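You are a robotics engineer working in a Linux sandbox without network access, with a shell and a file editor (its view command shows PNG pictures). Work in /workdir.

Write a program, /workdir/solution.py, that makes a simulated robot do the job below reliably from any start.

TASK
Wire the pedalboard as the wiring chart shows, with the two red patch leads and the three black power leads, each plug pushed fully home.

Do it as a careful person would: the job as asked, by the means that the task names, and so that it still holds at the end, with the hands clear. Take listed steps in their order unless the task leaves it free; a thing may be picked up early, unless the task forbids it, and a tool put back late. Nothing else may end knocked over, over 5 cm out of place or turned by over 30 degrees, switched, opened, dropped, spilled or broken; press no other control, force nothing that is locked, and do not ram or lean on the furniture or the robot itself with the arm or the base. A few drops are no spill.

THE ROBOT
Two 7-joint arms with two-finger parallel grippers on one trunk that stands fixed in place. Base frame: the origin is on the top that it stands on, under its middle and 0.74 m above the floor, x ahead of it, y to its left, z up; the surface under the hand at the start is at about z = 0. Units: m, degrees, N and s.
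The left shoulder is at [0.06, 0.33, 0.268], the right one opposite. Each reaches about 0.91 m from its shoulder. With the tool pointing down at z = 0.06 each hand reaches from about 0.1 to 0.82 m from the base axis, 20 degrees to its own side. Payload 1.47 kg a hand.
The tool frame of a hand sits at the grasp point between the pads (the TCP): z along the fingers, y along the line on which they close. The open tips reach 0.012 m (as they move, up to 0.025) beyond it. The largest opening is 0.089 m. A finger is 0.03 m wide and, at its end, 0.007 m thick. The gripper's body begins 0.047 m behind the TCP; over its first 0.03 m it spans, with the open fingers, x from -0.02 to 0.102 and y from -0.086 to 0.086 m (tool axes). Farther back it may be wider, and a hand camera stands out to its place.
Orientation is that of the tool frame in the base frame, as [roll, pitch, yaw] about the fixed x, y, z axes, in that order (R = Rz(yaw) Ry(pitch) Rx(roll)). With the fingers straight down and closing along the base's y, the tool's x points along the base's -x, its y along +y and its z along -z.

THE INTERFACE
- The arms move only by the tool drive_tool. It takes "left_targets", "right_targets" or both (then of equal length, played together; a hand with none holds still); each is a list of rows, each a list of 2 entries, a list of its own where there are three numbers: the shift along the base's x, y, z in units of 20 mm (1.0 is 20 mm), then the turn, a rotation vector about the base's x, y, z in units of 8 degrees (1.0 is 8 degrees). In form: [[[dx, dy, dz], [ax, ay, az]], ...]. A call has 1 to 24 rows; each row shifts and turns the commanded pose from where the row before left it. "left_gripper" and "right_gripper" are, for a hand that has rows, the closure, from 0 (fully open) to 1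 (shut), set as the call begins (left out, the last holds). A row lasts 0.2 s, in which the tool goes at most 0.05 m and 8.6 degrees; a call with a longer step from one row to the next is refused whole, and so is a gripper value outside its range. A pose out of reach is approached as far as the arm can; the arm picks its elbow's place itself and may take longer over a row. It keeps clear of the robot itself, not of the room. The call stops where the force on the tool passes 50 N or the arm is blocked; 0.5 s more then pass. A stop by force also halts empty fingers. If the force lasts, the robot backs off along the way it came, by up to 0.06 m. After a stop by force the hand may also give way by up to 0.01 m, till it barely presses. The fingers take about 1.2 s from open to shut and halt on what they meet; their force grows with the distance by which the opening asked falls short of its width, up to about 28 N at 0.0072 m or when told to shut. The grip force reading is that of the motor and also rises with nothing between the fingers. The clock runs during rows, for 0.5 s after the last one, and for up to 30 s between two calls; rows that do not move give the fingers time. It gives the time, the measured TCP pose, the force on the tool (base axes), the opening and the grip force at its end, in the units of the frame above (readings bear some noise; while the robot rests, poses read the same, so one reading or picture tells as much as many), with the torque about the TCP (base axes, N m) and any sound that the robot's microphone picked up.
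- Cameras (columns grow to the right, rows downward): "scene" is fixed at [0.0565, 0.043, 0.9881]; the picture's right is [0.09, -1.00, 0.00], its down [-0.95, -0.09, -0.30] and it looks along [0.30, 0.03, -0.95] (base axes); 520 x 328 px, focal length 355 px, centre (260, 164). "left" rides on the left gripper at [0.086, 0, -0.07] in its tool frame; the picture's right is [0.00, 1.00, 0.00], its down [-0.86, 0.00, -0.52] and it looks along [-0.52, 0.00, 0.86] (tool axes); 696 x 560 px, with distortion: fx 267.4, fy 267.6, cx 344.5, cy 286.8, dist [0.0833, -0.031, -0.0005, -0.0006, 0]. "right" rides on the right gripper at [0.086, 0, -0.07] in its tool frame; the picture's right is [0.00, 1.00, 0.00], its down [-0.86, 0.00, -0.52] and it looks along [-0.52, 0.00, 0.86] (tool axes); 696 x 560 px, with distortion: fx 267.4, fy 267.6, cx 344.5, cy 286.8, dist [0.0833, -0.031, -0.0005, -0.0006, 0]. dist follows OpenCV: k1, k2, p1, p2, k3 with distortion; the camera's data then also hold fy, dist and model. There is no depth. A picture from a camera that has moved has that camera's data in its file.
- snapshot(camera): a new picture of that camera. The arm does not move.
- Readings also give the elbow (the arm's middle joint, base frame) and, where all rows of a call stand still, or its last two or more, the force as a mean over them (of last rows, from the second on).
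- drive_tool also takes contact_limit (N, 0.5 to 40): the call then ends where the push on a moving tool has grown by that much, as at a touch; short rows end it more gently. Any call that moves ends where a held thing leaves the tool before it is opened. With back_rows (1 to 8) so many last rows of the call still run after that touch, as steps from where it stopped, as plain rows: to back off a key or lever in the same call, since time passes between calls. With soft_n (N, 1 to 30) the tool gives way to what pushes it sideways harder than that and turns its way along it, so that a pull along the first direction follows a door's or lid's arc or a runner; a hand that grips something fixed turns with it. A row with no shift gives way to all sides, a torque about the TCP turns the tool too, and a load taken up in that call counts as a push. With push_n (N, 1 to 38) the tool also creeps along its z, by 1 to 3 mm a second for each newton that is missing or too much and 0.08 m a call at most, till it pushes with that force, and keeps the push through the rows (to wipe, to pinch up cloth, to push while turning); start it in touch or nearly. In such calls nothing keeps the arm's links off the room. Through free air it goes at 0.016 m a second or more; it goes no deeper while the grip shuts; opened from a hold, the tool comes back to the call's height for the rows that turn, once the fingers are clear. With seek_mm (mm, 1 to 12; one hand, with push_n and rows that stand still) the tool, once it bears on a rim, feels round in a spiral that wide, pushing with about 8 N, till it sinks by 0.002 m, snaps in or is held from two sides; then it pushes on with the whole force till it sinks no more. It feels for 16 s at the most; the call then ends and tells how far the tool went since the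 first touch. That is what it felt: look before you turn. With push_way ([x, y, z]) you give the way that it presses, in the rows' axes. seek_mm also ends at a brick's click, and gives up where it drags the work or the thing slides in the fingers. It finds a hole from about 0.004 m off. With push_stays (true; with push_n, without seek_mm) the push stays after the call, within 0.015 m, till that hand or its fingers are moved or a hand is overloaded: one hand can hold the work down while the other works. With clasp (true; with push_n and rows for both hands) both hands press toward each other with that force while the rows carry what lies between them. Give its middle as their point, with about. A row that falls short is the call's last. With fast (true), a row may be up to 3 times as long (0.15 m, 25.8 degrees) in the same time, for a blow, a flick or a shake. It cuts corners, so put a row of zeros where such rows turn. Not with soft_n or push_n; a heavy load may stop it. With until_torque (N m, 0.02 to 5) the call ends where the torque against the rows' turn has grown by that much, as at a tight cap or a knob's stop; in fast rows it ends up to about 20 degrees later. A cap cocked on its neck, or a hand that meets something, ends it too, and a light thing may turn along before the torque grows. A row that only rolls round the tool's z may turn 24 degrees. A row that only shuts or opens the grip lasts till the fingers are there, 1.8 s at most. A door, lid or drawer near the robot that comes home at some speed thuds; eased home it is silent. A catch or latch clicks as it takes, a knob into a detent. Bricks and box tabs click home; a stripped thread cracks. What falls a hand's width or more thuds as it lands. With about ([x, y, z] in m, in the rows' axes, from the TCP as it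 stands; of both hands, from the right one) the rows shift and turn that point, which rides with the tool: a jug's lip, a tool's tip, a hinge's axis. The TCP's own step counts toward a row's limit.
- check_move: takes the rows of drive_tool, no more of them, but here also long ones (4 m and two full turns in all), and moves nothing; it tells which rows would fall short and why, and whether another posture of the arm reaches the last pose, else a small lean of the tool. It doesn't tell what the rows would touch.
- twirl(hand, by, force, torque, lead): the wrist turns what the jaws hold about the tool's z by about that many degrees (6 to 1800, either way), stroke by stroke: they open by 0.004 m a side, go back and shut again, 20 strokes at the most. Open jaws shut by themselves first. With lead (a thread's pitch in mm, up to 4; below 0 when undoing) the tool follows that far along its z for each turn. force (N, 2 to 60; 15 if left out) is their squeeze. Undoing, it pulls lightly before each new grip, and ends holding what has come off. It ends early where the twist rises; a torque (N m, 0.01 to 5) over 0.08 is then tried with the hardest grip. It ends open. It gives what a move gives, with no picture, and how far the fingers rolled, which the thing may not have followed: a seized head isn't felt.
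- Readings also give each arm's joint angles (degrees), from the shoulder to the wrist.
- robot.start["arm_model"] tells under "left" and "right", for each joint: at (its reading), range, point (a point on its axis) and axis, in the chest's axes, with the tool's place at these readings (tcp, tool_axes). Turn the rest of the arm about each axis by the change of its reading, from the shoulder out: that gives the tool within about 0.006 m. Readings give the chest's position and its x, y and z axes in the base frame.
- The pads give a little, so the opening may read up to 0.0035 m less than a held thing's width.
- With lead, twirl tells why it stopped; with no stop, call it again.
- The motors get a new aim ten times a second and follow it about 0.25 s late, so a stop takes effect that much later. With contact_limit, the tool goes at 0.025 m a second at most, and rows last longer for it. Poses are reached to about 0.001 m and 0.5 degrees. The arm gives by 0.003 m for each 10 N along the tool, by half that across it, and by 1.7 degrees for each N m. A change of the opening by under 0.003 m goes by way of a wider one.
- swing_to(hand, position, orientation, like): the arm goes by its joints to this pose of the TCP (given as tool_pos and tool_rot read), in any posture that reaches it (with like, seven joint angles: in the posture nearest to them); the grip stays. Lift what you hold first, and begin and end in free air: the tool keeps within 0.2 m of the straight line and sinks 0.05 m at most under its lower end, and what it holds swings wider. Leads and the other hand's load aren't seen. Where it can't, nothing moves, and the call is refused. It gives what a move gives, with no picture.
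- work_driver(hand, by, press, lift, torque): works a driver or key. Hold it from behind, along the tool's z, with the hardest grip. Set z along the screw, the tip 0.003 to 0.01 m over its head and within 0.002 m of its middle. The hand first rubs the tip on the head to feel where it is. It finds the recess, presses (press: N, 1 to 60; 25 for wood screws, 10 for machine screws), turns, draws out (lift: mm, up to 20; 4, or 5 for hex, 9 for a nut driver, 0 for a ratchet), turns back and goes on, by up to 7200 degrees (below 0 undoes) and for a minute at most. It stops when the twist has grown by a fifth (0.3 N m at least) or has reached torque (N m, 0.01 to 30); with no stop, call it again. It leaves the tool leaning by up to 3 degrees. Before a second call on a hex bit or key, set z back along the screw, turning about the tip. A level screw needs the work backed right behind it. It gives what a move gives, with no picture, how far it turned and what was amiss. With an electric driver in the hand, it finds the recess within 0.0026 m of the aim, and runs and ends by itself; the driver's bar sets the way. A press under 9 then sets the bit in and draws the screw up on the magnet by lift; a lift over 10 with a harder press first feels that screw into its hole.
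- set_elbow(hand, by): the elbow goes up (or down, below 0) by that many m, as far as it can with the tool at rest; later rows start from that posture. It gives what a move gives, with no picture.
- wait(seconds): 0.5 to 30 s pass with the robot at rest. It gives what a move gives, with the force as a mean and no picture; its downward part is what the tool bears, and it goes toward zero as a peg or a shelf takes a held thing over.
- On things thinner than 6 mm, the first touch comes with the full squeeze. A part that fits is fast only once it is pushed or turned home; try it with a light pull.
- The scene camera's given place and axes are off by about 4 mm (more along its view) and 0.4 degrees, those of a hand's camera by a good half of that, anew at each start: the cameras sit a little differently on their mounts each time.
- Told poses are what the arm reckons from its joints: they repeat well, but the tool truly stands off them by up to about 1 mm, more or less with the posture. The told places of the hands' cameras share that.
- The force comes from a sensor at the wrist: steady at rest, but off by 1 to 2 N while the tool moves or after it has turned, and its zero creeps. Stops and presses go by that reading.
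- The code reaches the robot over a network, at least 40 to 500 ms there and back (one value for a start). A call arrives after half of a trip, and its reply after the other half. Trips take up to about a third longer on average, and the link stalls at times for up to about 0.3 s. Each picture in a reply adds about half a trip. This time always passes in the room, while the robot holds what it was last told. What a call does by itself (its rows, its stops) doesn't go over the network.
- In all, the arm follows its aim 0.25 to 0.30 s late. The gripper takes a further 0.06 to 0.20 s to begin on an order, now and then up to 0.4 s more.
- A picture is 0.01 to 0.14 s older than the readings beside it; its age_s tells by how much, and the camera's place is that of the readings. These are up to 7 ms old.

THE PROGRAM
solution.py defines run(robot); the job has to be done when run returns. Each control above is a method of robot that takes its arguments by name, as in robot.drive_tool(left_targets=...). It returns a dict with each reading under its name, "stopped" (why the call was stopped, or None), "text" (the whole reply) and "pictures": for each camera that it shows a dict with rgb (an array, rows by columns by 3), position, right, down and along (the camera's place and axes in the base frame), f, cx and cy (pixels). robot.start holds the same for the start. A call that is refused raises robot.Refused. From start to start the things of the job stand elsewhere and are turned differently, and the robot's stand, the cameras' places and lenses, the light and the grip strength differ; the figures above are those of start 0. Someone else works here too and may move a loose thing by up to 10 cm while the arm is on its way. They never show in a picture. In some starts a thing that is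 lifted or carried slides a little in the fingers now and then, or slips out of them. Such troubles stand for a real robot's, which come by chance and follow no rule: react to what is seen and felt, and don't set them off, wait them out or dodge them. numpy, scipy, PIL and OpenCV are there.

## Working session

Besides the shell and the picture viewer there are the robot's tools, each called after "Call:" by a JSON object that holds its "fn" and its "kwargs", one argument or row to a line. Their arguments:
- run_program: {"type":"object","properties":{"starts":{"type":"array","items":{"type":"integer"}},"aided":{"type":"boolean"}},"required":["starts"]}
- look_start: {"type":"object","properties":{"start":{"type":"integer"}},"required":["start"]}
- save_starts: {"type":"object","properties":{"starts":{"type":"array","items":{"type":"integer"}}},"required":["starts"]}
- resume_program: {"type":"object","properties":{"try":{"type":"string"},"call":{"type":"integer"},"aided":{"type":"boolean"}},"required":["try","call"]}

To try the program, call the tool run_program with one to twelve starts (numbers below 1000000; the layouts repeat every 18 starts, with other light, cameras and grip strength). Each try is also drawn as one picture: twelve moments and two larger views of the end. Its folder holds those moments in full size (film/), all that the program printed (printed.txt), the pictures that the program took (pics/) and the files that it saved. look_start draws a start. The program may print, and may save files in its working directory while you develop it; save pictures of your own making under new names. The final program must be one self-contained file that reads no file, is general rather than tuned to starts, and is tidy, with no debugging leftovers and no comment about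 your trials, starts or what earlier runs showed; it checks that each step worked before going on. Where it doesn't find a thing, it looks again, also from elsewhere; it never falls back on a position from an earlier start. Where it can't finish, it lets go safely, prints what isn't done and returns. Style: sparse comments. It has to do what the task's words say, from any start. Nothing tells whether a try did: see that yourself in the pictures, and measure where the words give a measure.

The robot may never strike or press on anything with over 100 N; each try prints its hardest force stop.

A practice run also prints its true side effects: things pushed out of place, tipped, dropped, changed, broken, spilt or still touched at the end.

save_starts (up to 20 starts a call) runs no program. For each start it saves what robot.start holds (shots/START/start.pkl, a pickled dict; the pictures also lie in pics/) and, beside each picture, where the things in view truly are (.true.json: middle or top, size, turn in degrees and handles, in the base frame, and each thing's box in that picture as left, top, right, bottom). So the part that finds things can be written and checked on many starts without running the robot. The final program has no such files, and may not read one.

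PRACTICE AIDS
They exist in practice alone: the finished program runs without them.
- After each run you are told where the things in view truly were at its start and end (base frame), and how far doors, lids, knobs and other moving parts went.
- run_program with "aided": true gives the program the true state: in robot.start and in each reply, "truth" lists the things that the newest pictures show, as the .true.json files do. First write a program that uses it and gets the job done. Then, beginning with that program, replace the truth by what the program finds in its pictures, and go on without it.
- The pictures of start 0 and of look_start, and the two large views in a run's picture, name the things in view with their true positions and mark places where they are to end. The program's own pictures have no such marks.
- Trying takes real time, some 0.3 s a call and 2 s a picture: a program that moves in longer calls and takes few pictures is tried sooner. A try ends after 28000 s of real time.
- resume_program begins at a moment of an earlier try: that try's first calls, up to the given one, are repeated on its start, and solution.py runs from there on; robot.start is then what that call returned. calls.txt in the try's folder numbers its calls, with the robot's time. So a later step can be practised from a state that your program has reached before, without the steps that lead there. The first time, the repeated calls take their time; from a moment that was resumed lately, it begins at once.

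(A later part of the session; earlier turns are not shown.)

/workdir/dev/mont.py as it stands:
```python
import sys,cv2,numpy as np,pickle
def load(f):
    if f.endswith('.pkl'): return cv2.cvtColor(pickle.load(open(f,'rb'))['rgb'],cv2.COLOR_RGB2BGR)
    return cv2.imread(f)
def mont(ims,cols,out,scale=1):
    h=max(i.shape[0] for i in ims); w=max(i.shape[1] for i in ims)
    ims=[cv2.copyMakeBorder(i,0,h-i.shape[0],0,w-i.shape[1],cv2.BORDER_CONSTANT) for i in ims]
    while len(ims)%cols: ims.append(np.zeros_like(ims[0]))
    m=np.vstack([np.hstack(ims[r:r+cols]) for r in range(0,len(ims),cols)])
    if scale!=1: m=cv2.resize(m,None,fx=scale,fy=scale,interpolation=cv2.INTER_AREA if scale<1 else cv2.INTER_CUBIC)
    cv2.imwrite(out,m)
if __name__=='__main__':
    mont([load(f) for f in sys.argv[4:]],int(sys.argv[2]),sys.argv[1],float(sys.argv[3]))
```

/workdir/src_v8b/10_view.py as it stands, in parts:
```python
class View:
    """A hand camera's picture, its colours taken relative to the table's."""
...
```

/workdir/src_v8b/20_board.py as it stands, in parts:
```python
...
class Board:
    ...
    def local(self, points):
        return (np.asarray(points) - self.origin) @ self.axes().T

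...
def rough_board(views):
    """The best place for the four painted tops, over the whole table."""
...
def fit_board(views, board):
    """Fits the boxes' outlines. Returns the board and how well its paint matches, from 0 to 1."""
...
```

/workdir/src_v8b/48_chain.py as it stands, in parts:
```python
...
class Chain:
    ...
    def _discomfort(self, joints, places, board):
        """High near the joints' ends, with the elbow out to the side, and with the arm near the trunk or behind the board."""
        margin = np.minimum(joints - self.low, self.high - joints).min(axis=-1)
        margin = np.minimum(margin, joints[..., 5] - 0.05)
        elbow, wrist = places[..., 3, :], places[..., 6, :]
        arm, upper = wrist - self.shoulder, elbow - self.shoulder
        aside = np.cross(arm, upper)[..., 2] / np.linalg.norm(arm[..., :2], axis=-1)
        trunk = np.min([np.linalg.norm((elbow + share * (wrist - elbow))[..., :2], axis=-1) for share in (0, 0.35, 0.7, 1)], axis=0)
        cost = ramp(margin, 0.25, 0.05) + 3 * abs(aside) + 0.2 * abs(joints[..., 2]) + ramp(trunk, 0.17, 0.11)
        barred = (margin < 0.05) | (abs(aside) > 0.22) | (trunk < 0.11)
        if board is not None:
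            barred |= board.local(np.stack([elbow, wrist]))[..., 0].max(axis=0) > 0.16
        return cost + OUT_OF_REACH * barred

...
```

```bash
cd /workdir && ls runs | tail -70 | tr '\n' ' '; echo; python - <<'E'
import glob,re
for f in sorted(glob.glob('runs/*/log.txt')):
    mx=[]
    for l in open(f):
        m=re.search(r'\[(\d+)\] [\d.]+s (\w+)~? (\w) .*?J\[([-\d,]+)\]',l)
        if m:
            j=[int(x) for x in m.group(4).split(',')]
            mx.append((j[3],int(m.group(1)),m.group(2),m.group(3),j))
    if mx:
        m=max(mx); st=int(f.split('start')[1].split('/')[0])
        print(f,st%18,m,sum(x[0]>=168 for x in mx))
E
```

```text
011_start21 012_start37 012_start42 012_start47 012_start51 013_start47 014_start47 015_start37 016_start37 017_start37 018_start37 019_start42 020_start55 020_start60 020_start65 020_start69 021_start73 021_start76 021_start80 021_start82 021_start85 021_start89 022_start102 022_start103 022_start90 022_start91 022_start96 022_start98 023_start110 023_start111 023_start113 023_start115 023_start117 023_start123 024_start115 025_start109 025_start119 025_start120 025_start122 025_start124 025_start133 026_start109 027_start126 027_start135 028_start126 028_start20 028_start27 028_start34 029_start1008 029_start1009 029_start1010 029_start1011 029_start1012 029_start1013 029_start1014 029_start1015 029_start1016 030_start1017 030_start1018 030_start1019 030_start1020 030_start1021 030_start1022 030_start1023 030_start1024 030_start1025 031_start1020 032_start1020 033_start1020 034_start1020 
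runs/008_start21/log.txt 3 (181, 562, 'look_from', 'l', [59, -84, -61, 181, -42, 66, -50]) 105
runs/008_start30/log.txt 12 (170, 307, 'look_from', 'r', [13, -43, 45, 170, 71, 40, -78]) 3
runs/009_start21/log.txt 3 (180, 260, 'come_down', 'l', [46, -25, 29, 180, 29, 25, 1]) 14
runs/009_start30/log.txt 12 (178, 317, 'come_down', 'l', [59, -23, 31, 178, 29, 25, 136]) 13
runs/010_start21/log.txt 3 (125, 4, 'run', 'r', [39, 18, 4, 125, -2, 37, -140]) 0
runs/011_start21/log.txt 3 (143, 22, 'run', 'r', [28, 6, -7, 143, 1, 32, -163]) 0
runs/012_start37/log.txt 1 (154, 97, 'look_down', 'r', [69, -26, 2, 154, 1, 52, -5]) 0
runs/012_start42/log.txt 6 (136, 16, 'set_camera', 'r', [47, -8, 3, 136, -16, 43, -120]) 0
runs/012_start47/log.txt 11 (175, 316, 'come_down', 'r', [26, -17, -1, 175, 0, 21, -75]) 20
runs/012_start51/log.txt 15 (175, 605, 'come_down', 'l', [32, -16, -1, 175, 0, 21, -67]) 17
runs/013_start47/log.txt 11 (139, 4, 'run', 'r', [7, -17, -6, 139, 98, 93, 58]) 0
runs/014_start47/log.txt 11 (131, 4, 'run', 'r', [26, -18, -4, 131, 61, 59, 82]) 0
runs/015_start37/log.txt 1 (94, 1, 'overview', 'l', [32, 16, -1, 94, 15, 90, -146]) 0
runs/016_start37/log.txt 1 (139, 27, 'run', 'l', [48, -11, 2, 139, -17, 45, -113]) 0
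runs/017_start37/log.txt 1 (146, 44, 'let_go', 'r', [2, 3, -11, 146, 1, 32, -85]) 0
runs/018_start37/log.txt 1 (159, 41, 'let_go', 'r', [13, -3, -12, 159, -2, 24, -32]) 0
runs/019_start42/log.txt 6 (139, 6, 'run', 'r', [46, -20, 2, 139, -11, 54, -123]) 0
runs/020_start55/log.txt 1 (178, 186, 'come_down', 'l', [27, -24, -34, 178, -30, 26, -68]) 19
runs/020_start60/log.txt 6 (176, 355, 'come_down', 'l', [12, -17, -2, 176, -1, 21, -80]) 9
runs/020_start65/log.txt 11 (176, 282, 'come_down', 'l', [52, -18, 0, 176, 1, 22, -16]) 15
runs/020_start69/log.txt 15 (178, 345, 'come_down', 'r', [71, -23, -30, 178, -28, 25, -21]) 29
runs/021_start73/log.txt 1 (172, 451, 'come_down', 'r', [34, -13, 0, 172, 0, 21, -56]) 22
runs/021_start76/log.txt 4 (178, 269, 'come_down', 'r', [45, -41, -65, 178, -63, 42, -50]) 23
runs/021_start80/log.txt 8 (170, 249, 'come_down', 'r', [38, -11, 0, 170, 1, 20, -57]) 4
runs/021_start82/log.txt 10 (179, 73, 'come_down', 'l', [-12, -24, 28, 179, 28, 25, -97]) 26
runs/021_start85/log.txt 13 (178, 235, 'come_down', 'l', [4, -21, 12, 178, 10, 22, -89]) 9
runs/021_start89/log.txt 17 (169, 373, 'come_down', 'l', [39, -10, 0, 169, 0, 21, -63]) 6
runs/022_start102/log.txt 12 (167, 270, 'look_down', 'r', [57, -38, 2, 167, 17, 45, -69]) 0
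runs/022_start103/log.txt 13 (178, 253, 'come_down', 'l', [14, -20, -2, 178, -2, 22, -78]) 16
runs/022_start90/log.txt 0 (179, 290, 'come_down', 'l', [63, -27, -40, 179, -39, 28, -22]) 13
runs/022_start91/log.txt 1 (178, 278, 'come_down', 'l', [23, -22, -27, 178, -25, 24, -70]) 17
runs/022_start96/log.txt 6 (178, 316, 'come_down', 'r', [66, -34, -55, 178, -53, 34, -32]) 24
runs/022_start98/log.txt 8 (170, 244, 'come_down', 'r', [37, -11, 0, 170, 0, 21, -58]) 4
runs/024_start115/log.txt 7 (177, 391, 'come_down', 'l', [3, -19, 14, 177, 12, 22, -72]) 15
runs/026_start109/log.txt 1 (178, 361, 'come_down', 'l', [19, -22, -22, 178, -20, 23, -74]) 27
runs/027_start126/log.txt 0 (174, 228, 'come_down', 'r', [25, -12, 3, 174, -9, 13, -55]) 29
runs/027_start135/log.txt 9 (174, 318, 'come_down', 'r', [20, -15, 0, 174, 0, 21, -73]) 13
runs/028_start126/log.txt 0 (178, 403, 'come_down', 'l', [32, -21, 14, 178, 13, 23, -50]) 23
runs/028_start20/log.txt 2 (177, 414, 'come_down', 'l', [29, -19, -2, 177, -1, 22, -64]) 34
runs/028_start27/log.txt 9 (176, 419, 'come_down', 'l', [28, -17, 0, 176, 0, 21, -64]) 17
runs/028_start34/log.txt 16 (177, 462, 'come_down', 'l', [8, -18, -4, 177, -4, 22, -89]) 31
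```

```bash
cd /workdir && cp -r src src_v9 && python dev/t_elbow.py 2>&1 | tail -60; python - <<'E'
import pickle
s=pickle.load(open('/workdir/shots/12/start.pkl','rb'))
print(s['arm_model']['right'])
E
```

```text
{'position': [0.3219, 0.09, 0.3416], 'right': [0.7165, 0.6976, 0.0036], 'down': [0.6933, -0.7127, 0.1063], 'along': [0.0767, -0.0737, -0.9943], 'f': 267.4, 'cx': 344.5, 'cy': 286.8, 'fy': 267.6, 'dist': [0.0833, -0.031, -0.0005, -0.0006, 0], 'model': 'radial', 'age_s': 0.082}
Board(origin=array([0.36226006, 0.05285239, 0.        ]), yaw=np.float64(-0.8113963284827671)) -46.489585134473145 0.7645237248643
elbow local [ 0.22281636 -0.55521066  0.513     ] chart [0.24344462 0.0387889  0.19      ]
[ 0.10333369 -0.06748388  0.007     ] -138.99732385852104
0.4 0.5178234 5 [array([ 0.109, -0.068,  0.029, -2.426,  0.   , -0.175]), array([ 0.113, -0.072,  0.029, -2.426,  0.   , -0.175]), array([ 0.116, -0.076,  0.029, -2.426,  0.   , -0.175]), array([ 0.12 , -0.08 ,  0.029, -2.426,  0.   , -0.175]), array([ 0.12 , -0.081,  0.026, -2.426,  0.   , -0.   ])]
left -139 [ 67.  -2.  14. 129.   6.  61. 118.] 11.055718988854416
right -139 [ 36. -52.  36. 163.  42.  65.   1.] 2.105850709704214
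[ 0.109 -0.068  0.16  -2.426  0.    -0.175] [ 36. -52.  36. 163.  42.  65.   1.] [-0.125 -0.425  0.481] 0.011
[ 0.109 -0.068  0.127 -2.426  0.    -0.175] [ 36. -48.  40. 167.  46.  58.  -1.] [-0.114 -0.416  0.494] 0.012
[ 0.109 -0.068  0.095 -2.426  0.    -0.175] [ 36. -41.  45. 169.  51.  50.  -3.] [-0.096 -0.399  0.512] 0.012
[ 0.109 -0.068  0.062 -2.426  0.    -0.175] [ 35. -32.  50. 170.  56.  39.  -6.] [-0.067 -0.37   0.534] 0.011
[ 0.109 -0.068  0.029 -2.426  0.    -0.175] [ 32. -19.  55. 170.  60.  26. -10.] [-0.021 -0.33   0.554] 0.014
[ 0.113 -0.072  0.029 -2.426  0.    -0.175] [ 32. -20.  54. 170.  61.  27. -11.] [-0.023 -0.332  0.554] 0.014
[ 0.116 -0.076  0.029 -2.426  0.    -0.175] [ 32. -20.  54. 171.  61.  27. -12.] [-0.024 -0.333  0.553] 0.014
[ 0.12  -0.08   0.029 -2.426  0.    -0.175] [ 32. -21.  53. 171.  61.  28. -13.] [-0.026 -0.335  0.553] 0.014
[ 0.12  -0.081  0.026 -2.426  0.     0.   ] [ 25. -22.  64. 169.  45.  28.   5.] [-0.04  -0.325  0.548] -0.003
[ 0.125 -0.077  0.046 -2.426  0.     0.   ] [ 27. -28.  59. 168.  44.  36.   4.] [-0.063 -0.343  0.539] -0.006
[ 0.13  -0.073  0.066 -2.426  0.     0.   ] [ 28. -33.  56. 167.  43.  42.   4.] [-0.08  -0.356  0.53 ] -0.008
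[ 0.134 -0.069  0.088 -2.426 -0.2    0.   ] [ 38. -46.  55. 172.  48.  39.   6.] [-0.115 -0.411  0.494] 0.008
[ 0.139 -0.065  0.11  -2.426 -0.4    0.   ] [ 46. -57.  58. 177.  51.  36.  12.] [-0.131 -0.465  0.451] 0.036
[ 0.139 -0.065  0.11  -2.426 -0.4    0.   ] [ 46. -57.  58. 177.  51.  36.  12.] [-0.131 -0.465  0.451] 0.036
[ 0.153 -0.059  0.112 -2.247 -0.336  0.   ] [ 42. -49.  50. 175.  49.  34.  -6.] [-0.115 -0.435  0.484] 0.025
[ 0.168 -0.053  0.114 -2.067 -0.272  0.   ] [ 38. -42.  43. 171.  44.  34. -21.] [-0.094 -0.406  0.511] 0.019
[ 0.182 -0.046  0.117 -1.888 -0.208  0.   ] [ 34. -35.  38. 166.  38.  36. -33.] [-0.071 -0.38   0.53 ] 0.016
[ 0.197 -0.04   0.119 -1.708 -0.145  0.   ] [ 31. -29.  36. 161.  32.  39. -42.] [-0.047 -0.358  0.544] 0.016
[ 0.211 -0.034  0.121 -1.529 -0.081  0.   ] [ 28. -24.  36. 156.  24.  42. -49.] [-0.023 -0.339  0.554] 0.019
[ 0.226 -0.027  0.123 -1.35  -0.017  0.   ] [ 25. -18.  36. 151.  16.  44. -54.] [-0.001 -0.325  0.559] 0.024
[ 0.24  -0.021  0.126 -1.17   0.047  0.   ] [ 24. -14.  37. 147.   9.  46. -59.] [ 0.019 -0.313  0.562] 0.029
[ 0.255 -0.014  0.128 -0.991  0.111  0.   ] [ 23. -10.  38. 143.   1.  48. -64.] [ 0.036 -0.305  0.564] 0.035
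[ 0.269 -0.008  0.13  -0.811  0.175  0.   ] [ 22.  -7.  39. 141.  -6.  48. -68.] [ 0.05  -0.298  0.564] 0.04
[ 0.243 -0.002  0.12  -0.811  0.087  0.   ] [ 24.  -9.  39. 144.   1.  45. -72.] [ 0.041 -0.303  0.564] 0.036
[ 0.216  0.004  0.11  -0.811  0.     0.   ] [ 27. -10.  38. 147.  10.  41. -76.] [ 0.035 -0.307  0.564] 0.035
[ 0.216  0.004  0.074 -0.811  0.     0.   ] [ 25.  -4.  40. 149.   4.  34. -72.] [ 0.065 -0.29   0.563] 0.044
[ 0.22  -0.     0.054 -0.811  0.     0.   ] [ 24.   0.  40. 150.  -1.  30. -69.] [ 0.085 -0.282  0.561] 0.052
[ 0.237 -0.018  0.054 -0.811  0.     0.   ] [ 22.  -1.  38. 152.   2.  29. -74.] [ 0.08  -0.287  0.562] 0.052
[ 0.254 -0.036  0.054 -0.811  0.     0.   ] [ 21.  -2.  37. 153.   3.  29. -79.] [ 0.077 -0.29   0.562] 0.052
{'at': [9.48, 15.05, 27.72, 80.64, -6.96, 85.99, -143.16], 'range': [[-175.0, 175.0], [-116.0, 118.0], [-175.0, 175.0], [-3.0, 181.0], [-175.0, 175.0], [-95.0, 178.0], [-175.0, 175.0]], 'point': [[0.06, -0.33, 0.0], [0.06, -0.33, 0.0], [0.135, -0.3175, 0.283], [0.1753, -0.286, 0.2709], [0.4585, -0.0853, 0.3237], [0.4585, -0.0853, 0.3237], [0.5194, -0.0397, 0.2268]], 'axis': [[0.0, 0.0, 1.0], [-0.1647, 0.9863, 0.0], [0.2561, 0.0428, 0.9657], [-0.5889, 0.7992, 0.1208], [0.798, 0.5986, -0.0698], [-0.6, 0.8, -0.0001], [0.0002, 0.0, -1.0]], 'slides': [False, False, False, False, False, False, False], 'tcp': [0.5194, -0.0397, 0.077], 'tool_axes': [[-1.0, -0.0005, -0.0002], [-0.0005, 1.0, 0.0], [0.0002, 0.0, -1.0]]}
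```

```bash
cd /workdir && cat dev/lib.py | head -40; ls shots/12 shots/12/pics; python - <<'E'
import json,glob,numpy as np
for s in range(18):
    f=glob.glob(f'/workdir/shots/{s}/pics/*scene*.true.json')[0]
    t=json.load(open(f))
    if s==0: print(json.dumps(t)[:1500])
E
```

```text
import glob,json,pickle,sys,time,os
import numpy as np, cv2
sys.path.insert(0,'/workdir/dev')
from mont import mont
for f in sorted(glob.glob('/workdir/src/*.py')): exec(compile(open(f).read(),f,'exec'),globals())
def L(f): return pickle.load(open(f,'rb'))
def bgr(a): return np.ascontiguousarray(np.clip(a,0,255).astype(np.uint8)[...,::-1])
def poly(im,uv,c,closed=False,w=1): cv2.polylines(im,[np.round(np.asarray(uv)*16).astype(np.int32).reshape(-1,1,2)],closed,c,w,cv2.LINE_AA,4)
def draw_board(im,v,B):
    for b in range(4):
        m=box_middle(b); poly(im,v.project(B.world([(0,m-.049,.064),(0,m+.049,.064),(.11,m+.049,.064),(.11,m-.049,.064)])),(0,255,0),True)
def LP(f):
    p=L(f)
    if 'png' in p: p['rgb']=cv2.imdecode(p['png'],1)
    return p
def LV(f,shift=np.zeros(3)):
    p=LP(f); v=View(p,p['state'][p['hand']+'_finger_gap'],shift); v.p=p; return v
def draw_plug(im,v,p,c=(0,255,0)):
    s=beside(p.yaw)*p.kind.radius
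    poly(im,v.project(np.array([p.front+s,p.at(-p.kind.body)+s,p.at(-p.kind.body)-s,p.front-s,p.at(p.kind.pin)])),c,True)
    u=v.project(p.middle); cv2.putText(im,'%.2f'%p.score,(int(u[0])-12,int(u[1])-9),0,0.35,c)
def true_plugs(T,kind):
    nm='patch plug' if kind is PATCH else 'power plug'
    return [np.array(t['centre']) for t in T if t['name']==nm]
def centre_of(p): return p.at((p.kind.pin-p.kind.body-p.kind.relief)/2)
def note(*a): print(*a)
shots/12:
pics
start.pkl

shots/12/pics:
000_left.json
000_left.png
000_left.true.json
000_right.json
000_right.png
000_right.true.json
000_scene.json
000_scene.png
000_scene.true.json
{"time_s": 0.0, "things": [{"name": "red patch lead", "centre": [0.338, 0.01, 0.003], "corners": [[0.338, -0.2, 0.007], [0.338, 0.22, 0.007], [0.338, 0.22, 0.007], [0.338, -0.2, 0.007]], "top_z": 0.007, "box": [209, 167, 353, 180]}, {"name": "patch plug", "centre": [0.338, 0.252, 0.007], "size": [0.014, 0.014, 0.068], "yaw": 7.0, "tilt": 90, "foot_top_z": [0.0, 0.014], "box": [186, 164, 209, 170]}, {"name": "patch plug", "centre": [0.338, -0.232, 0.007], "size": [0.014, 0.014, 0.068], "yaw": 174.0, "tilt": 90, "foot_top_z": [0.0, 0.014], "box": [353, 177, 377, 183]}, {"name": "red patch lead", "centre": [0.24, 0.107, 0.003], "corners": [[0.265, -0.101, 0.007], [0.213, 0.316, 0.007], [0.213, 0.316, 0.007], [0.265, -0.101, 0.007]], "top_z": 0.007, "box": [170, 200, 318, 209]}, {"name": "patch plug", "centre": [0.21, 0.347, 0.007], "size": [0.014, 0.014, 0.068], "yaw": 17.0, "tilt": 90, "foot_top_z": [0.0, 0.014], "box": [146, 205, 170, 210]}, {"name": "patch plug", "centre": [0.268, -0.133, 0.007], "size": [0.014, 0.014, 0.068], "yaw": 172.0, "tilt": 90, "foot_top_z": [0.0, 0.014], "box": [318, 199, 342, 204]}, {"name": "black power lead", "centre":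 [0.367, 0.033, 0.002], "corners": [[0.365, -0.132, 0.005], [0.369, 0.198, 0.005], [0.369, 0.198, 0.005], [0.365, -0.132, 0.005]], "top_z": 0.005, "box": [218, 158, 330, 169]}, {"name": "power plug", "centre": [0.369, 0.22, 0.005], "size": [0.011, 0.011, 0.048], "yaw": 179.0, "tilt": 90, "foot_top_z": [-0.001, 0.012], "box": [202, 15
```

```bash
cd /workdir && python - <<'E'
import json,glob,numpy as np
for s in range(18):
    f=glob.glob(f'/workdir/shots/{s}/pics/*scene*.true.json')[0]
    t=json.load(open(f))['things']
    if s==0: print([ (x['name'],x.get('centre'),x.get('size'),x.get('yaw')) for x in t if 'lead' not in x['name'] and 'plug' not in x['name']])
    b=[x for x in t if x['name']=='pedalboard']
    if not b: print(s,[x['name'] for x in t]); continue
    b=b[0]; print(s,b['centre'],b.get('size'),b.get('yaw'))
E
```

```text
[('pedalboard', [0.487, 0.014, 0.039], [0.48, 0.128, 0.078], -96.0)]
0 [0.487, 0.014, 0.039] [0.48, 0.128, 0.078] -96.0
1 [0.488, 0.039, 0.04] [0.48, 0.128, 0.078] -85.0
2 [0.504, -0.003, 0.039] [0.48, 0.128, 0.078] -89.0
3 ['red patch lead', 'patch plug', 'patch plug', 'red patch lead', 'patch plug', 'patch plug', 'black power lead', 'power plug', 'power plug', 'black power lead', 'power plug', 'power plug', 'black power lead', 'power plug', 'power plug', 'wiring chart']
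4 [0.482, -0.016, 0.039] [0.48, 0.128, 0.078] -85.0
5 ['red patch lead', 'patch plug', 'patch plug', 'red patch lead', 'patch plug', 'patch plug', 'black power lead', 'power plug', 'power plug', 'black power lead', 'power plug', 'power plug', 'black power lead', 'power plug', 'power plug', 'cream control knob']
6 ['red patch lead', 'patch plug', 'patch plug', 'red patch lead', 'patch plug', 'patch plug', 'black power lead', 'power plug', 'power plug', 'black power lead', 'power plug', 'power plug', 'black power lead', 'power plug', 'power plug', 'cream control knob']
7 ['red patch lead', 'patch plug', 'patch plug', 'red patch lead', 'patch plug', 'patch plug', 'black power lead', 'power plug', 'power plug', 'black power lead', 'power plug', 'power plug', 'black power lead', 'power plug', 'power plug', 'wiring chart']
8 ['red patch lead', 'patch plug', 'patch plug', 'red patch lead', 'patch plug', 'patch plug', 'black power lead', 'power plug', 'power plug', 'black power lead', 'power plug', 'power plug', 'black power lead', 'power plug', 'power plug', 'cream control knob']
9 ['red patch lead', 'patch plug', 'patch plug', 'red patch lead', 'patch plug', 'patch plug', 'black power lead', 'power plug', 'power plug', 'black power lead', 'power plug', 'power plug', 'black power lead', 'power plug', 'power plug', 'cream control knob']
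10 ['red patch lead', 'patch plug', 'patch plug', 'red patch lead', 'patch plug', 'patch plug', 'black power lead', 'power plug', 'power plug', 'black power lead', 'power plug', 'power plug', 'black power lead', 'power plug', 'power plug', 'cream control knob']
11 [0.5, 0.053, 0.039] [0.48, 0.128, 0.078] -88.0
12 ['red patch lead', 'patch plug', 'patch plug', 'red patch lead', 'patch plug', 'patch plug', 'black power lead', 'power plug', 'power plug', 'black power lead', 'power plug', 'power plug', 'black power lead', 'power plug', 'power plug', 'wiring chart']
13 ['red patch lead', 'patch plug', 'patch plug', 'red patch lead', 'patch plug', 'patch plug', 'black power lead', 'power plug', 'power plug', 'black power lead', 'power plug', 'power plug', 'black power lead', 'power plug', 'power plug', 'cream control knob']
14 [0.498, -0.014, 0.039] [0.48, 0.128, 0.078] -89.0
15 [0.485, 0.013, 0.039] [0.48, 0.128, 0.078] -91.0
16 ['red patch lead', 'patch plug', 'patch plug', 'red patch lead', 'patch plug', 'patch plug', 'black power lead', 'power plug', 'power plug', 'black power lead', 'power plug', 'power plug', 'black power lead', 'power plug', 'power plug', 'wiring chart']
17 [0.488, -0.014, 0.039] [0.48, 0.128, 0.078] -89.0
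```

```bash
cd /workdir && ls runs/030_start1020/pics | head -8; cat > /tmp/sh.py <<'E'
exec(open('/workdir/dev/replay.py').read())
for d in sorted(glob.glob('runs/029_*')+glob.glob('runs/030_*')):
    fs=sorted(f for f in glob.glob(d+'/pics/*_right.png') if not os.path.basename(f).startswith('000'))
    j=json.load(open(fs[0][:-4]+'.json')); j['rgb']=cv2.imread(fs[0])[...,::-1]
    v=View(j,0.0216); B,m=fit_board([v],rough_board([v]))
    print(int(d.split('start')[1])%18,np.round(B.origin,3),round(np.degrees(B.yaw),1),round(m,2),B.local([[0.06,0.33,0],[0.06,-0.33,0]])[:,0].round(3))
E
python /tmp/sh.py
```

```text
000_left.json
000_left.png
000_right.json
000_right.png
000_scene.json
000_scene.png
006_right.json
006_right.png
0 [0.431 0.018 0.   ] -6.1 0.74 [-0.402 -0.331]
1 [0.43  0.033 0.   ] 5.1 0.76 [-0.342 -0.401]
2 [ 0.446 -0.007  0.   ] 1.3 0.77 [-0.378 -0.393]
3 [0.435 0.02  0.   ] 3.5 0.79 [-0.355 -0.396]
4 [ 0.423 -0.025  0.   ] 5.7 0.76 [-0.325 -0.391]
5 [ 0.438 -0.004  0.   ] -3.1 0.76 [-0.395 -0.36 ]
6 [ 0.441 -0.015  0.   ] 0.4 0.76 [-0.378 -0.383]
7 [0.429 0.068 0.   ] -4.3 0.77 [-0.388 -0.339]
8 [0.425 0.061 0.   ] -5.1 0.76 [-0.387 -0.328]
9 [0.422 0.053 0.   ] -1.4 0.73 [-0.369 -0.353]
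10 [0.438 0.042 0.   ] 0.2 0.75 [-0.377 -0.379]
11 [0.444 0.049 0.   ] 2.1 0.71 [-0.373 -0.398]
12 [0.351 0.056 0.   ] -44.4 0.58 [-0.4    0.062]
13 [ 0.429 -0.021  0.   ] 4.3 0.75 [-0.341 -0.391]
14 [ 0.439 -0.016  0.   ] 0.7 0.74 [-0.375 -0.383]
15 [0.427 0.015 0.   ] -0.3 0.72 [-0.369 -0.365]
16 [ 0.423 -0.003  0.   ] 2.1 0.75 [-0.351 -0.375]
17 [ 0.43  -0.016  0.   ] 1.1 0.73 [-0.364 -0.376]
```

```bash
cd /workdir && python - <<'E'
p='src/48_chain.py'; s=open(p).read()
old="""            barred |= board.local(np.stack([elbow, wrist]))[..., 0].max(axis=0) > 0.16
"""
new=old+"""            # Near a joint's end the robot may swing the elbow round by itself; beside the board there is no room for that.
            barred |= (margin < 0.17) & (board.local(self.shoulder)[0] > -0.1)
"""
assert old in s
open(p,'w').write(s.replace(old,new))
E
python dev/t_elbow.py 2>&1 | tail -8; sh dev/build.sh
```

```text
{'position': [0.3219, 0.09, 0.3416], 'right': [0.7165, 0.6976, 0.0036], 'down': [0.6933, -0.7127, 0.1063], 'along': [0.0767, -0.0737, -0.9943], 'f': 267.4, 'cx': 344.5, 'cy': 286.8, 'fy': 267.6, 'dist': [0.0833, -0.031, -0.0005, -0.0006, 0], 'model': 'radial', 'age_s': 0.082}
Board(origin=array([0.36226006, 0.05285239, 0.        ]), yaw=np.float64(-0.8113963284827671)) -46.489585134473145 0.7645237248643
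elbow local [ 0.22281636 -0.55521066  0.513     ] chart [0.24344462 0.0387889  0.19      ]
[ 0.10333369 -0.06748388  0.007     ] -138.99732385852104
0.4 0.5178234 5 [array([ 0.109, -0.068,  0.029, -2.426,  0.   , -0.175]), array([ 0.113, -0.072,  0.029, -2.426,  0.   , -0.175]), array([ 0.116, -0.076,  0.029, -2.426,  0.   , -0.175]), array([ 0.12 , -0.08 ,  0.029, -2.426,  0.   , -0.175]), array([ 0.12 , -0.081,  0.026, -2.426,  0.   , -0.   ])]
left -139 [ 67.  -2.  14. 129.   6.  61. 118.] 11.055718988854416
right -139 [ 92. -46. -20. 166.  -8.  52.  41.] 11.51157705916345
```

Call:
{"fn": "run_program", "kwargs": {
  "starts": [1020,1038,1056,1074]
}}

```text
start 1020: the program ran to its end; ended at 990 s after 477 calls; force stops 0; side effects: none; picture: runs/035_start1020/film.png
truly, at the start (base frame, m): red patch lead middle [0.263, 0.08, 0.003]; patch plug middle [0.438, 0.247, 0.007], turned -38.0 degrees; patch plug middle [0.087, -0.086, 0.007], turned 126.0 degrees; red patch lead middle [0.29, 0.191, 0.003]; patch plug middle [0.461, 0.362, 0.007], turned -35.0 degrees; patch plug middle [0.117, 0.021, 0.007], turned 120.0 degrees; black power lead middle [0.327, 0.078, 0.002]; power plug middle [0.456, 0.213, 0.005], turned 136.0 degrees; power plug middle [0.198, -0.057, 0.005], turned -43.0 degrees; black power lead middle [0.325, 0.173, 0.002]; power plug middle [0.456, 0.307, 0.005], turned 135.0 degrees; power plug middle [0.196, 0.039, 0.005], turned -44.0 degrees; black power lead middle [0.238, 0.248, 0.002]; power plug middle [0.353, 0.395, 0.005], turned 142.0 degrees; power plug middle [0.125, 0.099, 0.005], turned -37.0 degrees; wiring chart middle [0.558, -0.097, 0.191], turned -133.0 degrees
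truly, at the end (base frame, m): red patch lead middle [0.295, 0.117, 0.016]; patch plug middle [0.47, 0.138, 0.034], turned 43.0 degrees; patch plug middle [0.277, -0.062, 0.034], turned -136.0 degrees; red patch lead middle [0.258, 0.073, 0.019]; patch plug middle [0.436, 0.102, 0.034], turned -131.0 degrees; patch plug middle [0.231, -0.109, 0.034], turned 49.0 degrees; black power lead middle [0.348, 0.141, 0.022]; power plug middle [0.486, 0.168, 0.034], turned 48.0 degrees; power plug middle [0.35, 0.028, 0.034], turned -138.0 degrees; black power lead middle [0.291, 0.103, 0.018]; power plug middle [0.406, 0.086, 0.034], turned -135.0 degrees; power plug middle [0.303, -0.02, 0.034], turned -133.0 degrees; black power lead middle [0.214, 0.029, 0.019]; power plug middle [0.326, 0.004, 0.034], turned 55.0 degrees; power plug middle [0.247, -0.078, 0.034], turned 47.0 degrees
Trying again: the right hand didn't get there: stopped in row 11 (right hand): the force on the tool changed by as much as was asked; the commanded pose now lies on the row's line, as far along as the tool got
Trying again: a finger came down on something
Trying again: a finger came down on something

start 1038: the program ran to its end; ended at 817 s after 473 calls; force stops 0; side effects: none; picture: runs/035_start1038/film.png
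truly, at the start (base frame, m): red patch lead middle [0.263, 0.08, 0.003]; patch plug middle [0.438, 0.247, 0.007], turned -38.0 degrees; patch plug middle [0.087, -0.086, 0.007], turned 126.0 degrees; red patch lead middle [0.29, 0.191, 0.003]; patch plug middle [0.461, 0.362, 0.007], turned -35.0 degrees; patch plug middle [0.117, 0.021, 0.007], turned 120.0 degrees; black power lead middle [0.327, 0.078, 0.002]; power plug middle [0.456, 0.213, 0.005], turned 136.0 degrees; power plug middle [0.198, -0.057, 0.005], turned -43.0 degrees; black power lead middle [0.325, 0.173, 0.002]; power plug middle [0.456, 0.307, 0.005], turned 135.0 degrees; power plug middle [0.196, 0.039, 0.005], turned -44.0 degrees; black power lead middle [0.238, 0.248, 0.002]; power plug middle [0.353, 0.395, 0.005], turned 142.0 degrees; power plug middle [0.125, 0.099, 0.005], turned -37.0 degrees; wiring chart middle [0.558, -0.097, 0.191], turned -133.0 degrees
truly, at the end (base frame, m): red patch lead middle [0.262, 0.069, 0.015]; patch plug middle [0.438, 0.1, 0.034], turned 43.0 degrees; patch plug middle [0.235, -0.113, 0.034], turned -136.0 degrees; red patch lead middle [0.305, 0.118, 0.016]; patch plug middle [0.472, 0.135, 0.034], turned -134.0 degrees; patch plug middle [0.28, -0.066, 0.034], turned -134.0 degrees; black power lead middle [0.349, 0.122, 0.024]; power plug middle [0.487, 0.166, 0.034], turned -131.0 degrees; power plug middle [0.352, 0.025, 0.034], turned -144.0 degrees; black power lead middle [0.305, 0.1, 0.026]; power plug middle [0.408, 0.083, 0.034], turned 42.0 degrees; power plug middle [0.307, -0.023, 0.034], turned -133.0 degrees; black power lead middle [0.218, 0.025, 0.02]; power plug middle [0.33, 0.001, 0.034], turned 45.0 degrees; power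 plug middle [0.25, -0.082, 0.034], turned 48.0 degrees

start 1056: the program ran to its end; ended at 1232 s after 729 calls; force stops 0; side effects: none; picture: runs/035_start1056/film.png
truly, at the start (base frame, m): red patch lead middle [0.263, 0.08, 0.003]; patch plug middle [0.438, 0.247, 0.007], turned -38.0 degrees; patch plug middle [0.087, -0.086, 0.007], turned 126.0 degrees; red patch lead middle [0.29, 0.191, 0.003]; patch plug middle [0.461, 0.362, 0.007], turned -35.0 degrees; patch plug middle [0.117, 0.021, 0.007], turned 120.0 degrees; black power lead middle [0.327, 0.078, 0.002]; power plug middle [0.456, 0.213, 0.005], turned 136.0 degrees; power plug middle [0.198, -0.057, 0.005], turned -43.0 degrees; black power lead middle [0.325, 0.173, 0.002]; power plug middle [0.456, 0.307, 0.005], turned 135.0 degrees; power plug middle [0.196, 0.039, 0.005], turned -44.0 degrees; black power lead middle [0.238, 0.248, 0.002]; power plug middle [0.353, 0.395, 0.005], turned 142.0 degrees; power plug middle [0.125, 0.099, 0.005], turned -37.0 degrees; wiring chart middle [0.558, -0.097, 0.191], turned -133.0 degrees
truly, at the end (base frame, m): red patch lead middle [0.303, 0.104, 0.017]; patch plug middle [0.475, 0.128, 0.034], turned 46.0 degrees; patch plug middle [0.287, -0.077, 0.034], turned -134.0 degrees; red patch lead middle [0.263, 0.055, 0.018]; patch plug middle [0.442, 0.092, 0.034], turned -130.0 degrees; patch plug middle [0.242, -0.125, 0.034], turned -139.0 degrees; black power lead middle [0.352, 0.129, 0.016]; power plug middle [0.49, 0.159, 0.034], turned -132.0 degrees; power plug middle [0.357, 0.015, 0.034], turned -130.0 degrees; black power lead middle [0.308, 0.094, 0.016]; power plug middle [0.412, 0.074,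 0.034], turned -133.0 degrees; power plug middle [0.312, -0.033, 0.034], turned -131.0 degrees; black power lead middle [0.221, 0.012, 0.018]; power plug middle [0.335, -0.01, 0.034], turned -128.0 degrees; power plug middle [0.257, -0.094, 0.034], turned -136.0 degrees
Trying again: the right hand didn't get there: stopped in row 7 (right hand): the force on the tool changed by as much as was asked; the commanded pose now lies on the row's line, as far along as the tool got
Trying again: the plug isn't held
Trying again: the plug isn't held
Trying again: the right hand didn't get there: stopped in row 11 (right hand): the force on the tool changed by as much as was asked; the commanded pose now lies on the row's line, as far along as the tool got

start 1074: the program ran to its end; ended at 1030 s after 601 calls; force stops 0; side effects: none; picture: runs/035_start1074/film.png
truly, at the start (base frame, m): red patch lead middle [0.263, 0.08, 0.003]; patch plug middle [0.439, 0.247, 0.007], turned -38.0 degrees; patch plug middle [0.087, -0.086, 0.007], turned 126.0 degrees; red patch lead middle [0.29, 0.191, 0.003]; patch plug middle [0.461, 0.362, 0.007], turned -35.0 degrees; patch plug middle [0.117, 0.021, 0.007], turned 120.0 degrees; black power lead middle [0.327, 0.078, 0.002]; power plug middle [0.456, 0.213, 0.005], turned 136.0 degrees; power plug middle [0.198, -0.057, 0.005], turned -43.0 degrees; black power lead middle [0.325, 0.173, 0.002]; power plug middle [0.456, 0.307, 0.005], turned 135.0 degrees; power plug middle [0.196, 0.039, 0.005], turned -44.0 degrees; black power lead middle [0.238, 0.248, 0.002]; power plug middle [0.353, 0.395, 0.005], turned 142.0 degrees; power plug middle [0.125, 0.099, 0.005], turned -37.0 degrees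; wiring chart middle [0.558, -0.097, 0.191], turned -133.0 degrees
truly, at the end (base frame, m): red patch lead middle [0.26, 0.073, 0.015]; patch plug middle [0.43, 0.104, 0.034], turned 46.0 degrees; patch plug middle [0.233, -0.116, 0.034], turned -134.0 degrees; red patch lead middle [0.293, 0.117, 0.016]; patch plug middle [0.462, 0.141, 0.034], turned -131.0 degrees; patch plug middle [0.277, -0.067, 0.034], turned -132.0 degrees; black power lead middle [0.34, 0.129, 0.018]; power plug middle [0.476, 0.172, 0.034], turned -130.0 degrees; power plug middle [0.346, 0.027, 0.033], turned -144.0 degrees; black power lead middle [0.288, 0.097, 0.02]; power plug middle [0.4, 0.086, 0.034], turned 47.0 degrees; power plug middle [0.302, -0.023, 0.034], turned 53.0 degrees; black power lead middle [0.211, 0.021, 0.02]; power plug middle [0.325, 0.001, 0.034], turned 47.0 degrees; power plug middle [0.248, -0.084, 0.034], turned 56.0 degrees
Trying again: the right hand didn't get there: stopped in row 8 (right hand): the force on the tool changed by as much as was asked; the commanded pose now lies on the row's line, as far along as the tool got
Trying again: the right hand didn't get there: stopped in row 11 (right hand): the force on the tool changed by as much as was asked; the commanded pose now lies on the row's line, as far along as the tool got
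```

```bash
cd /workdir && python dev/judge.py <<E
1020: 470 138 34; 277 -62 34; 436 102 34; 231 -109 34; 486 168 34; 350 28 34; 406 86 34; 303 -20 34; 326 4 34; 247 -78 34
1038: 438 100 34; 235 -113 34; 472 135 34; 280 -66 34; 487 166 34; 352 25 34; 408 83 34; 307 -23 34; 330 1 34; 250 -82 34
1056: 475 128 34; 287 -77 34; 442 92 34; 242 -125 34; 490 159 34; 357 15 34; 412 74 34; 312 -33 34; 335 -10 34; 257 -94 34
1074: 430 104 34; 233 -116 34; 462 141 34; 277 -67 34; 476 172 34; 346 27 33; 400 86 34; 302 -23 34; 325 1 34; 248 -84 34
E
for s in 1020 1038 1056 1074; do echo == $s; grep -c "leant on\|blocked" runs/035_start$s/log.txt; grep "^MOVE\|SETBACK\|^draw out\|^lay out\|^stands\|^reseat\|POSTURE\|REFUSED" runs/035_start$s/log.txt | cut -c1-170; done; cat dev/judge.py
```

```text
1020 wiring ok yaw 315.9 depth 1:0.4 2:-0.6 3:0.1 4:0.1 6:0.3 7:-0.3 8:-0.1 9:0.1 10:0.1 11:-0.2 | side max 1.1 z 34.0 34.0
1038 wiring ok yaw -43.7 depth 1:-0.0 2:0.1 3:-0.3 4:0.1 6:-0.3 7:0.3 8:0.3 9:0.0 10:-0.2 11:-0.0 | side max 1.3 z 34.0 34.0
1056 wiring ok yaw -1842.6 depth 1:0.1 2:-0.3 3:-0.2 4:0.3 6:-0.1 7:0.6 8:-0.7 9:0.3 10:0.2 11:-0.3 | side max 1.0 z 34.0 34.0
1074 wiring ok yaw -41.7 depth 1:-0.2 2:-0.4 3:0.4 4:0.4 6:-0.7 7:1.0 8:-0.2 9:0.0 10:0.1 11:-0.2 | side max 1.2 z 33.0 34.0
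== 1020
0
POSTURE [  44.    2.   -1.   89.    6.   95. -137.] [28.5, 1.5, 15.1, 89.6, 5.1, 94.4, -136.2]
MOVE black 6 [ -33. -191.]
SETBACK the right hand didn't get there: stopped in row 11 (right hand): the force on the tool changed by as much as was asked; the commanded pose now lies on the row's l
MOVE black 6 [ -52. -189.]
MOVE black 1 [-29. 229.]
MOVE black 1 [-29. 229.]
draw out [-118.   57.   26.] 65 centred 0 back 0.172 risk 3.57 to [-62. -82.  26.] 65
SETBACK a finger came down on something
MOVE black 1 [-30. 228.]
draw out [-101.   84.   26.] 58 centred 0 back 0.14 risk 4.28 to [-103. -116.   26.] 58
SETBACK a finger came down on something
MOVE black 1 [-30. 226.]
draw out [-118.   52.   26.] 65 centred 0 back 0.176 risk 1.55 to [-62. -87.  26.] 65
MOVE black 1 [-32.  95.]
MOVE black 8 [-106. -134.]
MOVE black 4 [-122.  237.]
MOVE black 8 [-106. -134.]
draw out [-108.  -87.   26.] -87 centred 0 back 0.024 risk 0.17 to [-127.  -80.   26.] -121
MOVE black 8 [-156. -119.]
MOVE black 4 [-132.  212.]
MOVE black 4 [-132.  212.]
draw out [-133.  165.   26.] 90 centred 1 back 0.024 risk 0.17 to [-162.   91.   26.] 125
MOVE black 4 [-176.  138.]
MOVE red 2 [-93. 176.]
MOVE red 9 [ -93. -245.]
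MOVE red 3 [-169.  281.]
MOVE red 11 [-158. -184.]
MOVE red 3 [-170.  175.]
MOVE black 7 [-266.  233.]
MOVE black 10 [-214. -136.]
MOVE black 7 [-223.   99.]
stands {6: 0.0, 1: 0.0, 8: 0.0, 4: 0.0, 2: 0.0, 3: 0.0, 7: 0.5}
stands {6: -0.1, 8: 0.3, 4: 0.1, 9: 0.2, 11: -0.0, 3: 0.2, 10: 0.1, 7: -0.1}
== 1038
0
MOVE black 6 [ -33. -191.]
MOVE black 1 [-30. 209.]
MOVE black 1 [-30. 209.]
draw out [-132.   11.   26.] 85 centred 3 back 0.204 risk 1.58 to [-79. -46.  26.] 85
MOVE black 1 [-54. 146.]
MOVE black 8 [-105. -132.]
MOVE black 4 [-119.  238.]
MOVE black 8 [-110. -136.]
draw out [-110.  -89.   26.] -92 centred 1 back 0.024 risk 0.34 to [-123.  -75.   26.] -126
MOVE black 8 [-148. -118.]
MOVE red 3 [-90. 175.]
MOVE red 11 [ -92. -295.]
MOVE red 2 [-135.  214.]
MOVE red 9 [-139. -250.]
MOVE red 2 [-135.  214.]
draw out [-133.  167.   26.] 95 centred 0 back 0.024 risk 0.17 to [-163.   93.   26.] 95
MOVE red 9 [-136. -319.]
MOVE red 2 [-163.  142.]
MOVE red 9 [-139. -262.]
draw out [-137. -215.   26.] -93 centred 0 back 0.024 risk 0.17 to [-84. -75.  26.] -93
MOVE red 9 [ -48. -140.]
MOVE black 7 [-266.  230.]
MOVE black 10 [-217. -135.]
POSTURE [ 81.  -1.  -0. 131.  -0.  51.  29.] [64.8, -1.5, 16.2, 130.6, 0.6, 50.9, 28.3]
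MOVE black 7 [-224.  100.]
stands {6: 0.7, 1: -0.3, 4: -0.1, 8: 0.0, 3: -0.0, 2: 0.1, 7: 0.1}
stands {6: 0.7, 4: -0.1, 8: 0.0, 3: -0.0, 11: -0.3, 9: 0.4, 10: -0.2, 7: -0.4}
== 1056
0
MOVE black 6 [ -33. -191.]
SETBACK the right hand didn't get there: stopped in row 7 (right hand): the force on the tool changed by as much as was asked; the commanded pose now lies on the row's li
MOVE black 6 [ -35. -191.]
MOVE black 1 [-29. 216.]
MOVE black 1 [-29. 216.]
draw out [-131.   14.   26.] 87 centred 2 back 0.208 risk 1.47 to [-77. -43.  26.] 87
stands {6: 0.0}
stands {6: 0.0}
MOVE black 1 [-45. 200.]
MOVE black 1 [-45. 200.]
draw out [-97. 104.  26.] 70 centred 1 back 0.088 risk 0.96 to [-100.  -96.   26.] 105
stands {6: 0.0}
stands {6: 0.0}
MOVE black 1 [-84.  14.]
reseat 1 3.0 0.0
stands {6: 0.0}
stands {6: 0.0}
MOVE black 1 [-29. 173.]
MOVE black 1 [-29. 173.]
draw out [-67. 145.  26.] 50 centred 1 back 0.024 risk 0.17 to [-124.    7.   26.] 50
MOVE black 1 [-95.  48.]
MOVE black 4 [-121.  239.]
MOVE black 8 [-110. -128.]
MOVE black 4 [-121.  239.]
draw out [-124.  193.   26.] 86 centred 0 back 0.024 risk 0.17 to [-163.   91.   26.] 120
MOVE red 2 [-103.  156.]
MOVE red 9 [ -84. -251.]
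SETBACK the plug isn't held
MOVE red 9 [ -83. -251.]
SETBACK the plug isn't held
MOVE red 9 [ -89. -252.]
SETBACK the right hand didn't get there: stopped in row 11 (right hand): the force on the tool changed by as much as was asked; the commanded pose now lies on the row's l
MOVE red None [[-76.0, -245.0], [-15.0, 140.0]]
draw out [-110. -132.   26.] -79 centred 1 back 0.096 risk 0.67 to [-76. -28.  26.] -44
MOVE red None [[-15.0, 140.0], [-29.0, -139.0]]
draw out [-94. -59.  26.] -43 centred 0 back 0.08 risk 0.56 to [-108.  141.   26.] -77
MOVE red 9 [-71.  33.]
MOVE black None [[-41.0, -46.0], [-222.0, 218.0]]
lay out [-222.  218.] to [-100.  220.] 0
MOVE black 8 [-112. -134.]
MOVE black 4 [-106.  195.]
MOVE red 3 [-175.  282.]
MOVE red 11 [-178. -185.]
MOVE red 3 [-179.  170.]
MOVE black 7 [-274.  244.]
MOVE black 10 [-234. -125.]
MOVE black 7 [-274.  244.]
draw out [-274.  198.   26.] 94 centred 0 back 0.024 risk 0.17 to [-197.  119.   26.] 94
MOVE black 7 [-199.  168.]
MOVE black 10 [-234. -192.]
MOVE black 10 [-234. -192.]
draw out [-248. -149.   26.] -80 centred 0 back 0.024 risk 0.17 to [-169.  -73.   26.] -114
MOVE black 10 [-187. -116.]
stands {6: 0.7, 1: 0.2, 2: 0.1, 8: 0.0, 4: -0.1, 3: -0.0, 7: 0.1}
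stands {6: 1.2, 9: 0.4, 8: 0.5, 4: -0.1, 11: -0.3, 3: -0.0, 7: 0.1, 10: -0.2}
reseat 6 -0.5 1.0
stands {6: -0.3, 1: 0.2, 2: 0.1, 8: 0.5, 4: -0.1, 3: -0.0, 7: 0.1}
stands {6: -0.1, 9: 0.2, 8: 0.3, 4: -0.4, 11: -0.0, 3: -0.3, 7: -0.1, 10: -0.4}
== 1074
0
MOVE black 6 [ -33. -191.]
SETBACK the right hand didn't get there: stopped in row 8 (right hand): the force on the tool changed by as much as was asked; the commanded pose now lies on the row's li
MOVE black 6 [ -35. -191.]
SETBACK the right hand didn't get there: stopped in row 11 (right hand): the force on the tool changed by as much as was asked; the commanded pose now lies on the row's l
MOVE black 6 [ -39. -191.]
MOVE black 1 [-30. 215.]
MOVE black 1 [-30. 215.]
draw out [-135.   13.   26.] 86 centred 0 back 0.208 risk 1.51 to [-79. -44.  26.] 86
MOVE black 1 [-52. 156.]
MOVE black 1 [-52. 156.]
draw out [-68.  60.  26.] 85 centred 2 back 0.076 risk 1.81 to [-144. -124.   26.] 120
MOVE black 1 [-171.  -30.]
MOVE black 8 [-105. -131.]
MOVE black 4 [-118.  240.]
MOVE black 8 [-109. -134.]
draw out [-112.  -88.   26.] -86 centred 0 back 0.024 risk 0.17 to [-127.  -74.   26.] -120
MOVE black 8 [-145. -128.]
MOVE red 3 [-85. 182.]
MOVE red 11 [ -98. -285.]
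MOVE red 2 [-135.  215.]
MOVE red 9 [-144. -253.]
MOVE red 2 [-135.  215.]
draw out [-137.  169.   26.] 88 centred 0 back 0.024 risk 0.17 to [-157.  123.   26.] 123
MOVE red 9 [-123. -289.]
MOVE red 2 [-179.  171.]
MOVE red 9 [-123. -289.]
draw out [-130. -244.   26.] -86 centred 0 back 0.024 risk 0.17 to [-127.  -94.   26.] -52
MOVE red 9 [ -99. -148.]
MOVE red 9 [ -99. -148.]
draw out [-141.  -56.   26.] -73 centred 0 back 0.076 risk 0.55 to [-109.   17.   26.] -73
stands {6: 1.2, 1: 0.2, 4: -0.1, 8: 0.0, 3: -0.0}
stands {6: 0.9, 4: 0.1, 8: -0.2, 3: -0.3, 11: -0.0}
MOVE red 9 [ -91. -134.]
MOVE red 2 [-196.  321.]
MOVE red 9 [ -91. -134.]
draw out [-106.  -90.   26.] -73 centred 0 back 0.024 risk 0.67 to [-152.  -70.   26.] -107
MOVE red 2 [-202.  337.]
MOVE red 9 [-164. -116.]
MOVE red 2 [-183.  253.]
MOVE red 2 [-183.  253.]
draw out [-179.  207.   26.] 101 centred 1 back 0.024 risk 0.17 to [-150.  132.   26.] 67
MOVE red 2 [-128.  229.]
MOVE red 2 [-128.  229.]
draw out [-150.  189.   26.] 66 centred 0 back 0.024 risk 0.17 to [-155.   79.   26.] 66
MOVE red 2 [-119.  178.]
MOVE black 7 [-254.  249.]
MOVE black 10 [-218. -173.]
MOVE black 10 [-218. -173.]
draw out [-237. -131.   26.] -73 centred 0 back 0.024 risk 0.17 to [-178.  -77.   26.] -73
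MOVE black 10 [-165. -123.]
stands {6: 1.0, 1: 0.5, 4: 0.0, 8: 0.0, 3: 0.0, 2: 0.5, 7: 0.0}
stands {6: 1.0, 4: 0.0, 8: 0.0, 3: 0.0, 11: 0.0, 9: 0.0, 7: 0.0, 10: 0.0}
# stdin: lines "start: x y z; ..." ten plug middles in mm, lead by lead (red, red, black, black, black)
import sys,numpy as np
from scipy.optimize import least_squares
AL=np.array([(1.5-b)*115+(1-j)*33 for b in range(4) for j in range(3)])
WANT={(2,9),(3,11),(1,6),(4,8),(7,10)}
for line in sys.stdin:
    if ':' not in line: continue
    name,rest=line.split(':'); P=np.array(rest.replace(';',' ').split(),float).reshape(10,3)
    order=np.argsort(-P[:,1]); J=np.zeros(10,int); J[order]=[1,2,3,4,6,7,8,9,10,11]
    X=np.array([-3.6]*4+[-14]*6)
    def res(c):
        d=P[:,:2]-c[:2]; h=np.array([np.cos(c[2]),np.sin(c[2])]); s=np.array([-h[1],h[0]])
        return np.r_[d@h-X,d@s-AL[J]]
    c=least_squares(res,[440,0,0],loss='soft_l1').x; r=res(c)
    links={tuple(sorted(map(int,J[k:k+2]))) for k in range(0,10,2)}
    red={tuple(sorted(map(int,J[k:k+2]))) for k in (0,2)}
    print(name,'wiring','ok' if links==WANT and red=={(2,9),(3,11)} else links,'yaw %.1f'%np.degrees(c[2]),'depth',' '.join('%d:%.1f'%(J[k],r[k]) for k in order),'| side max %.1f'%abs(r[10:]).max(),'z',P[:,2].min(),P[:,2].max())
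```

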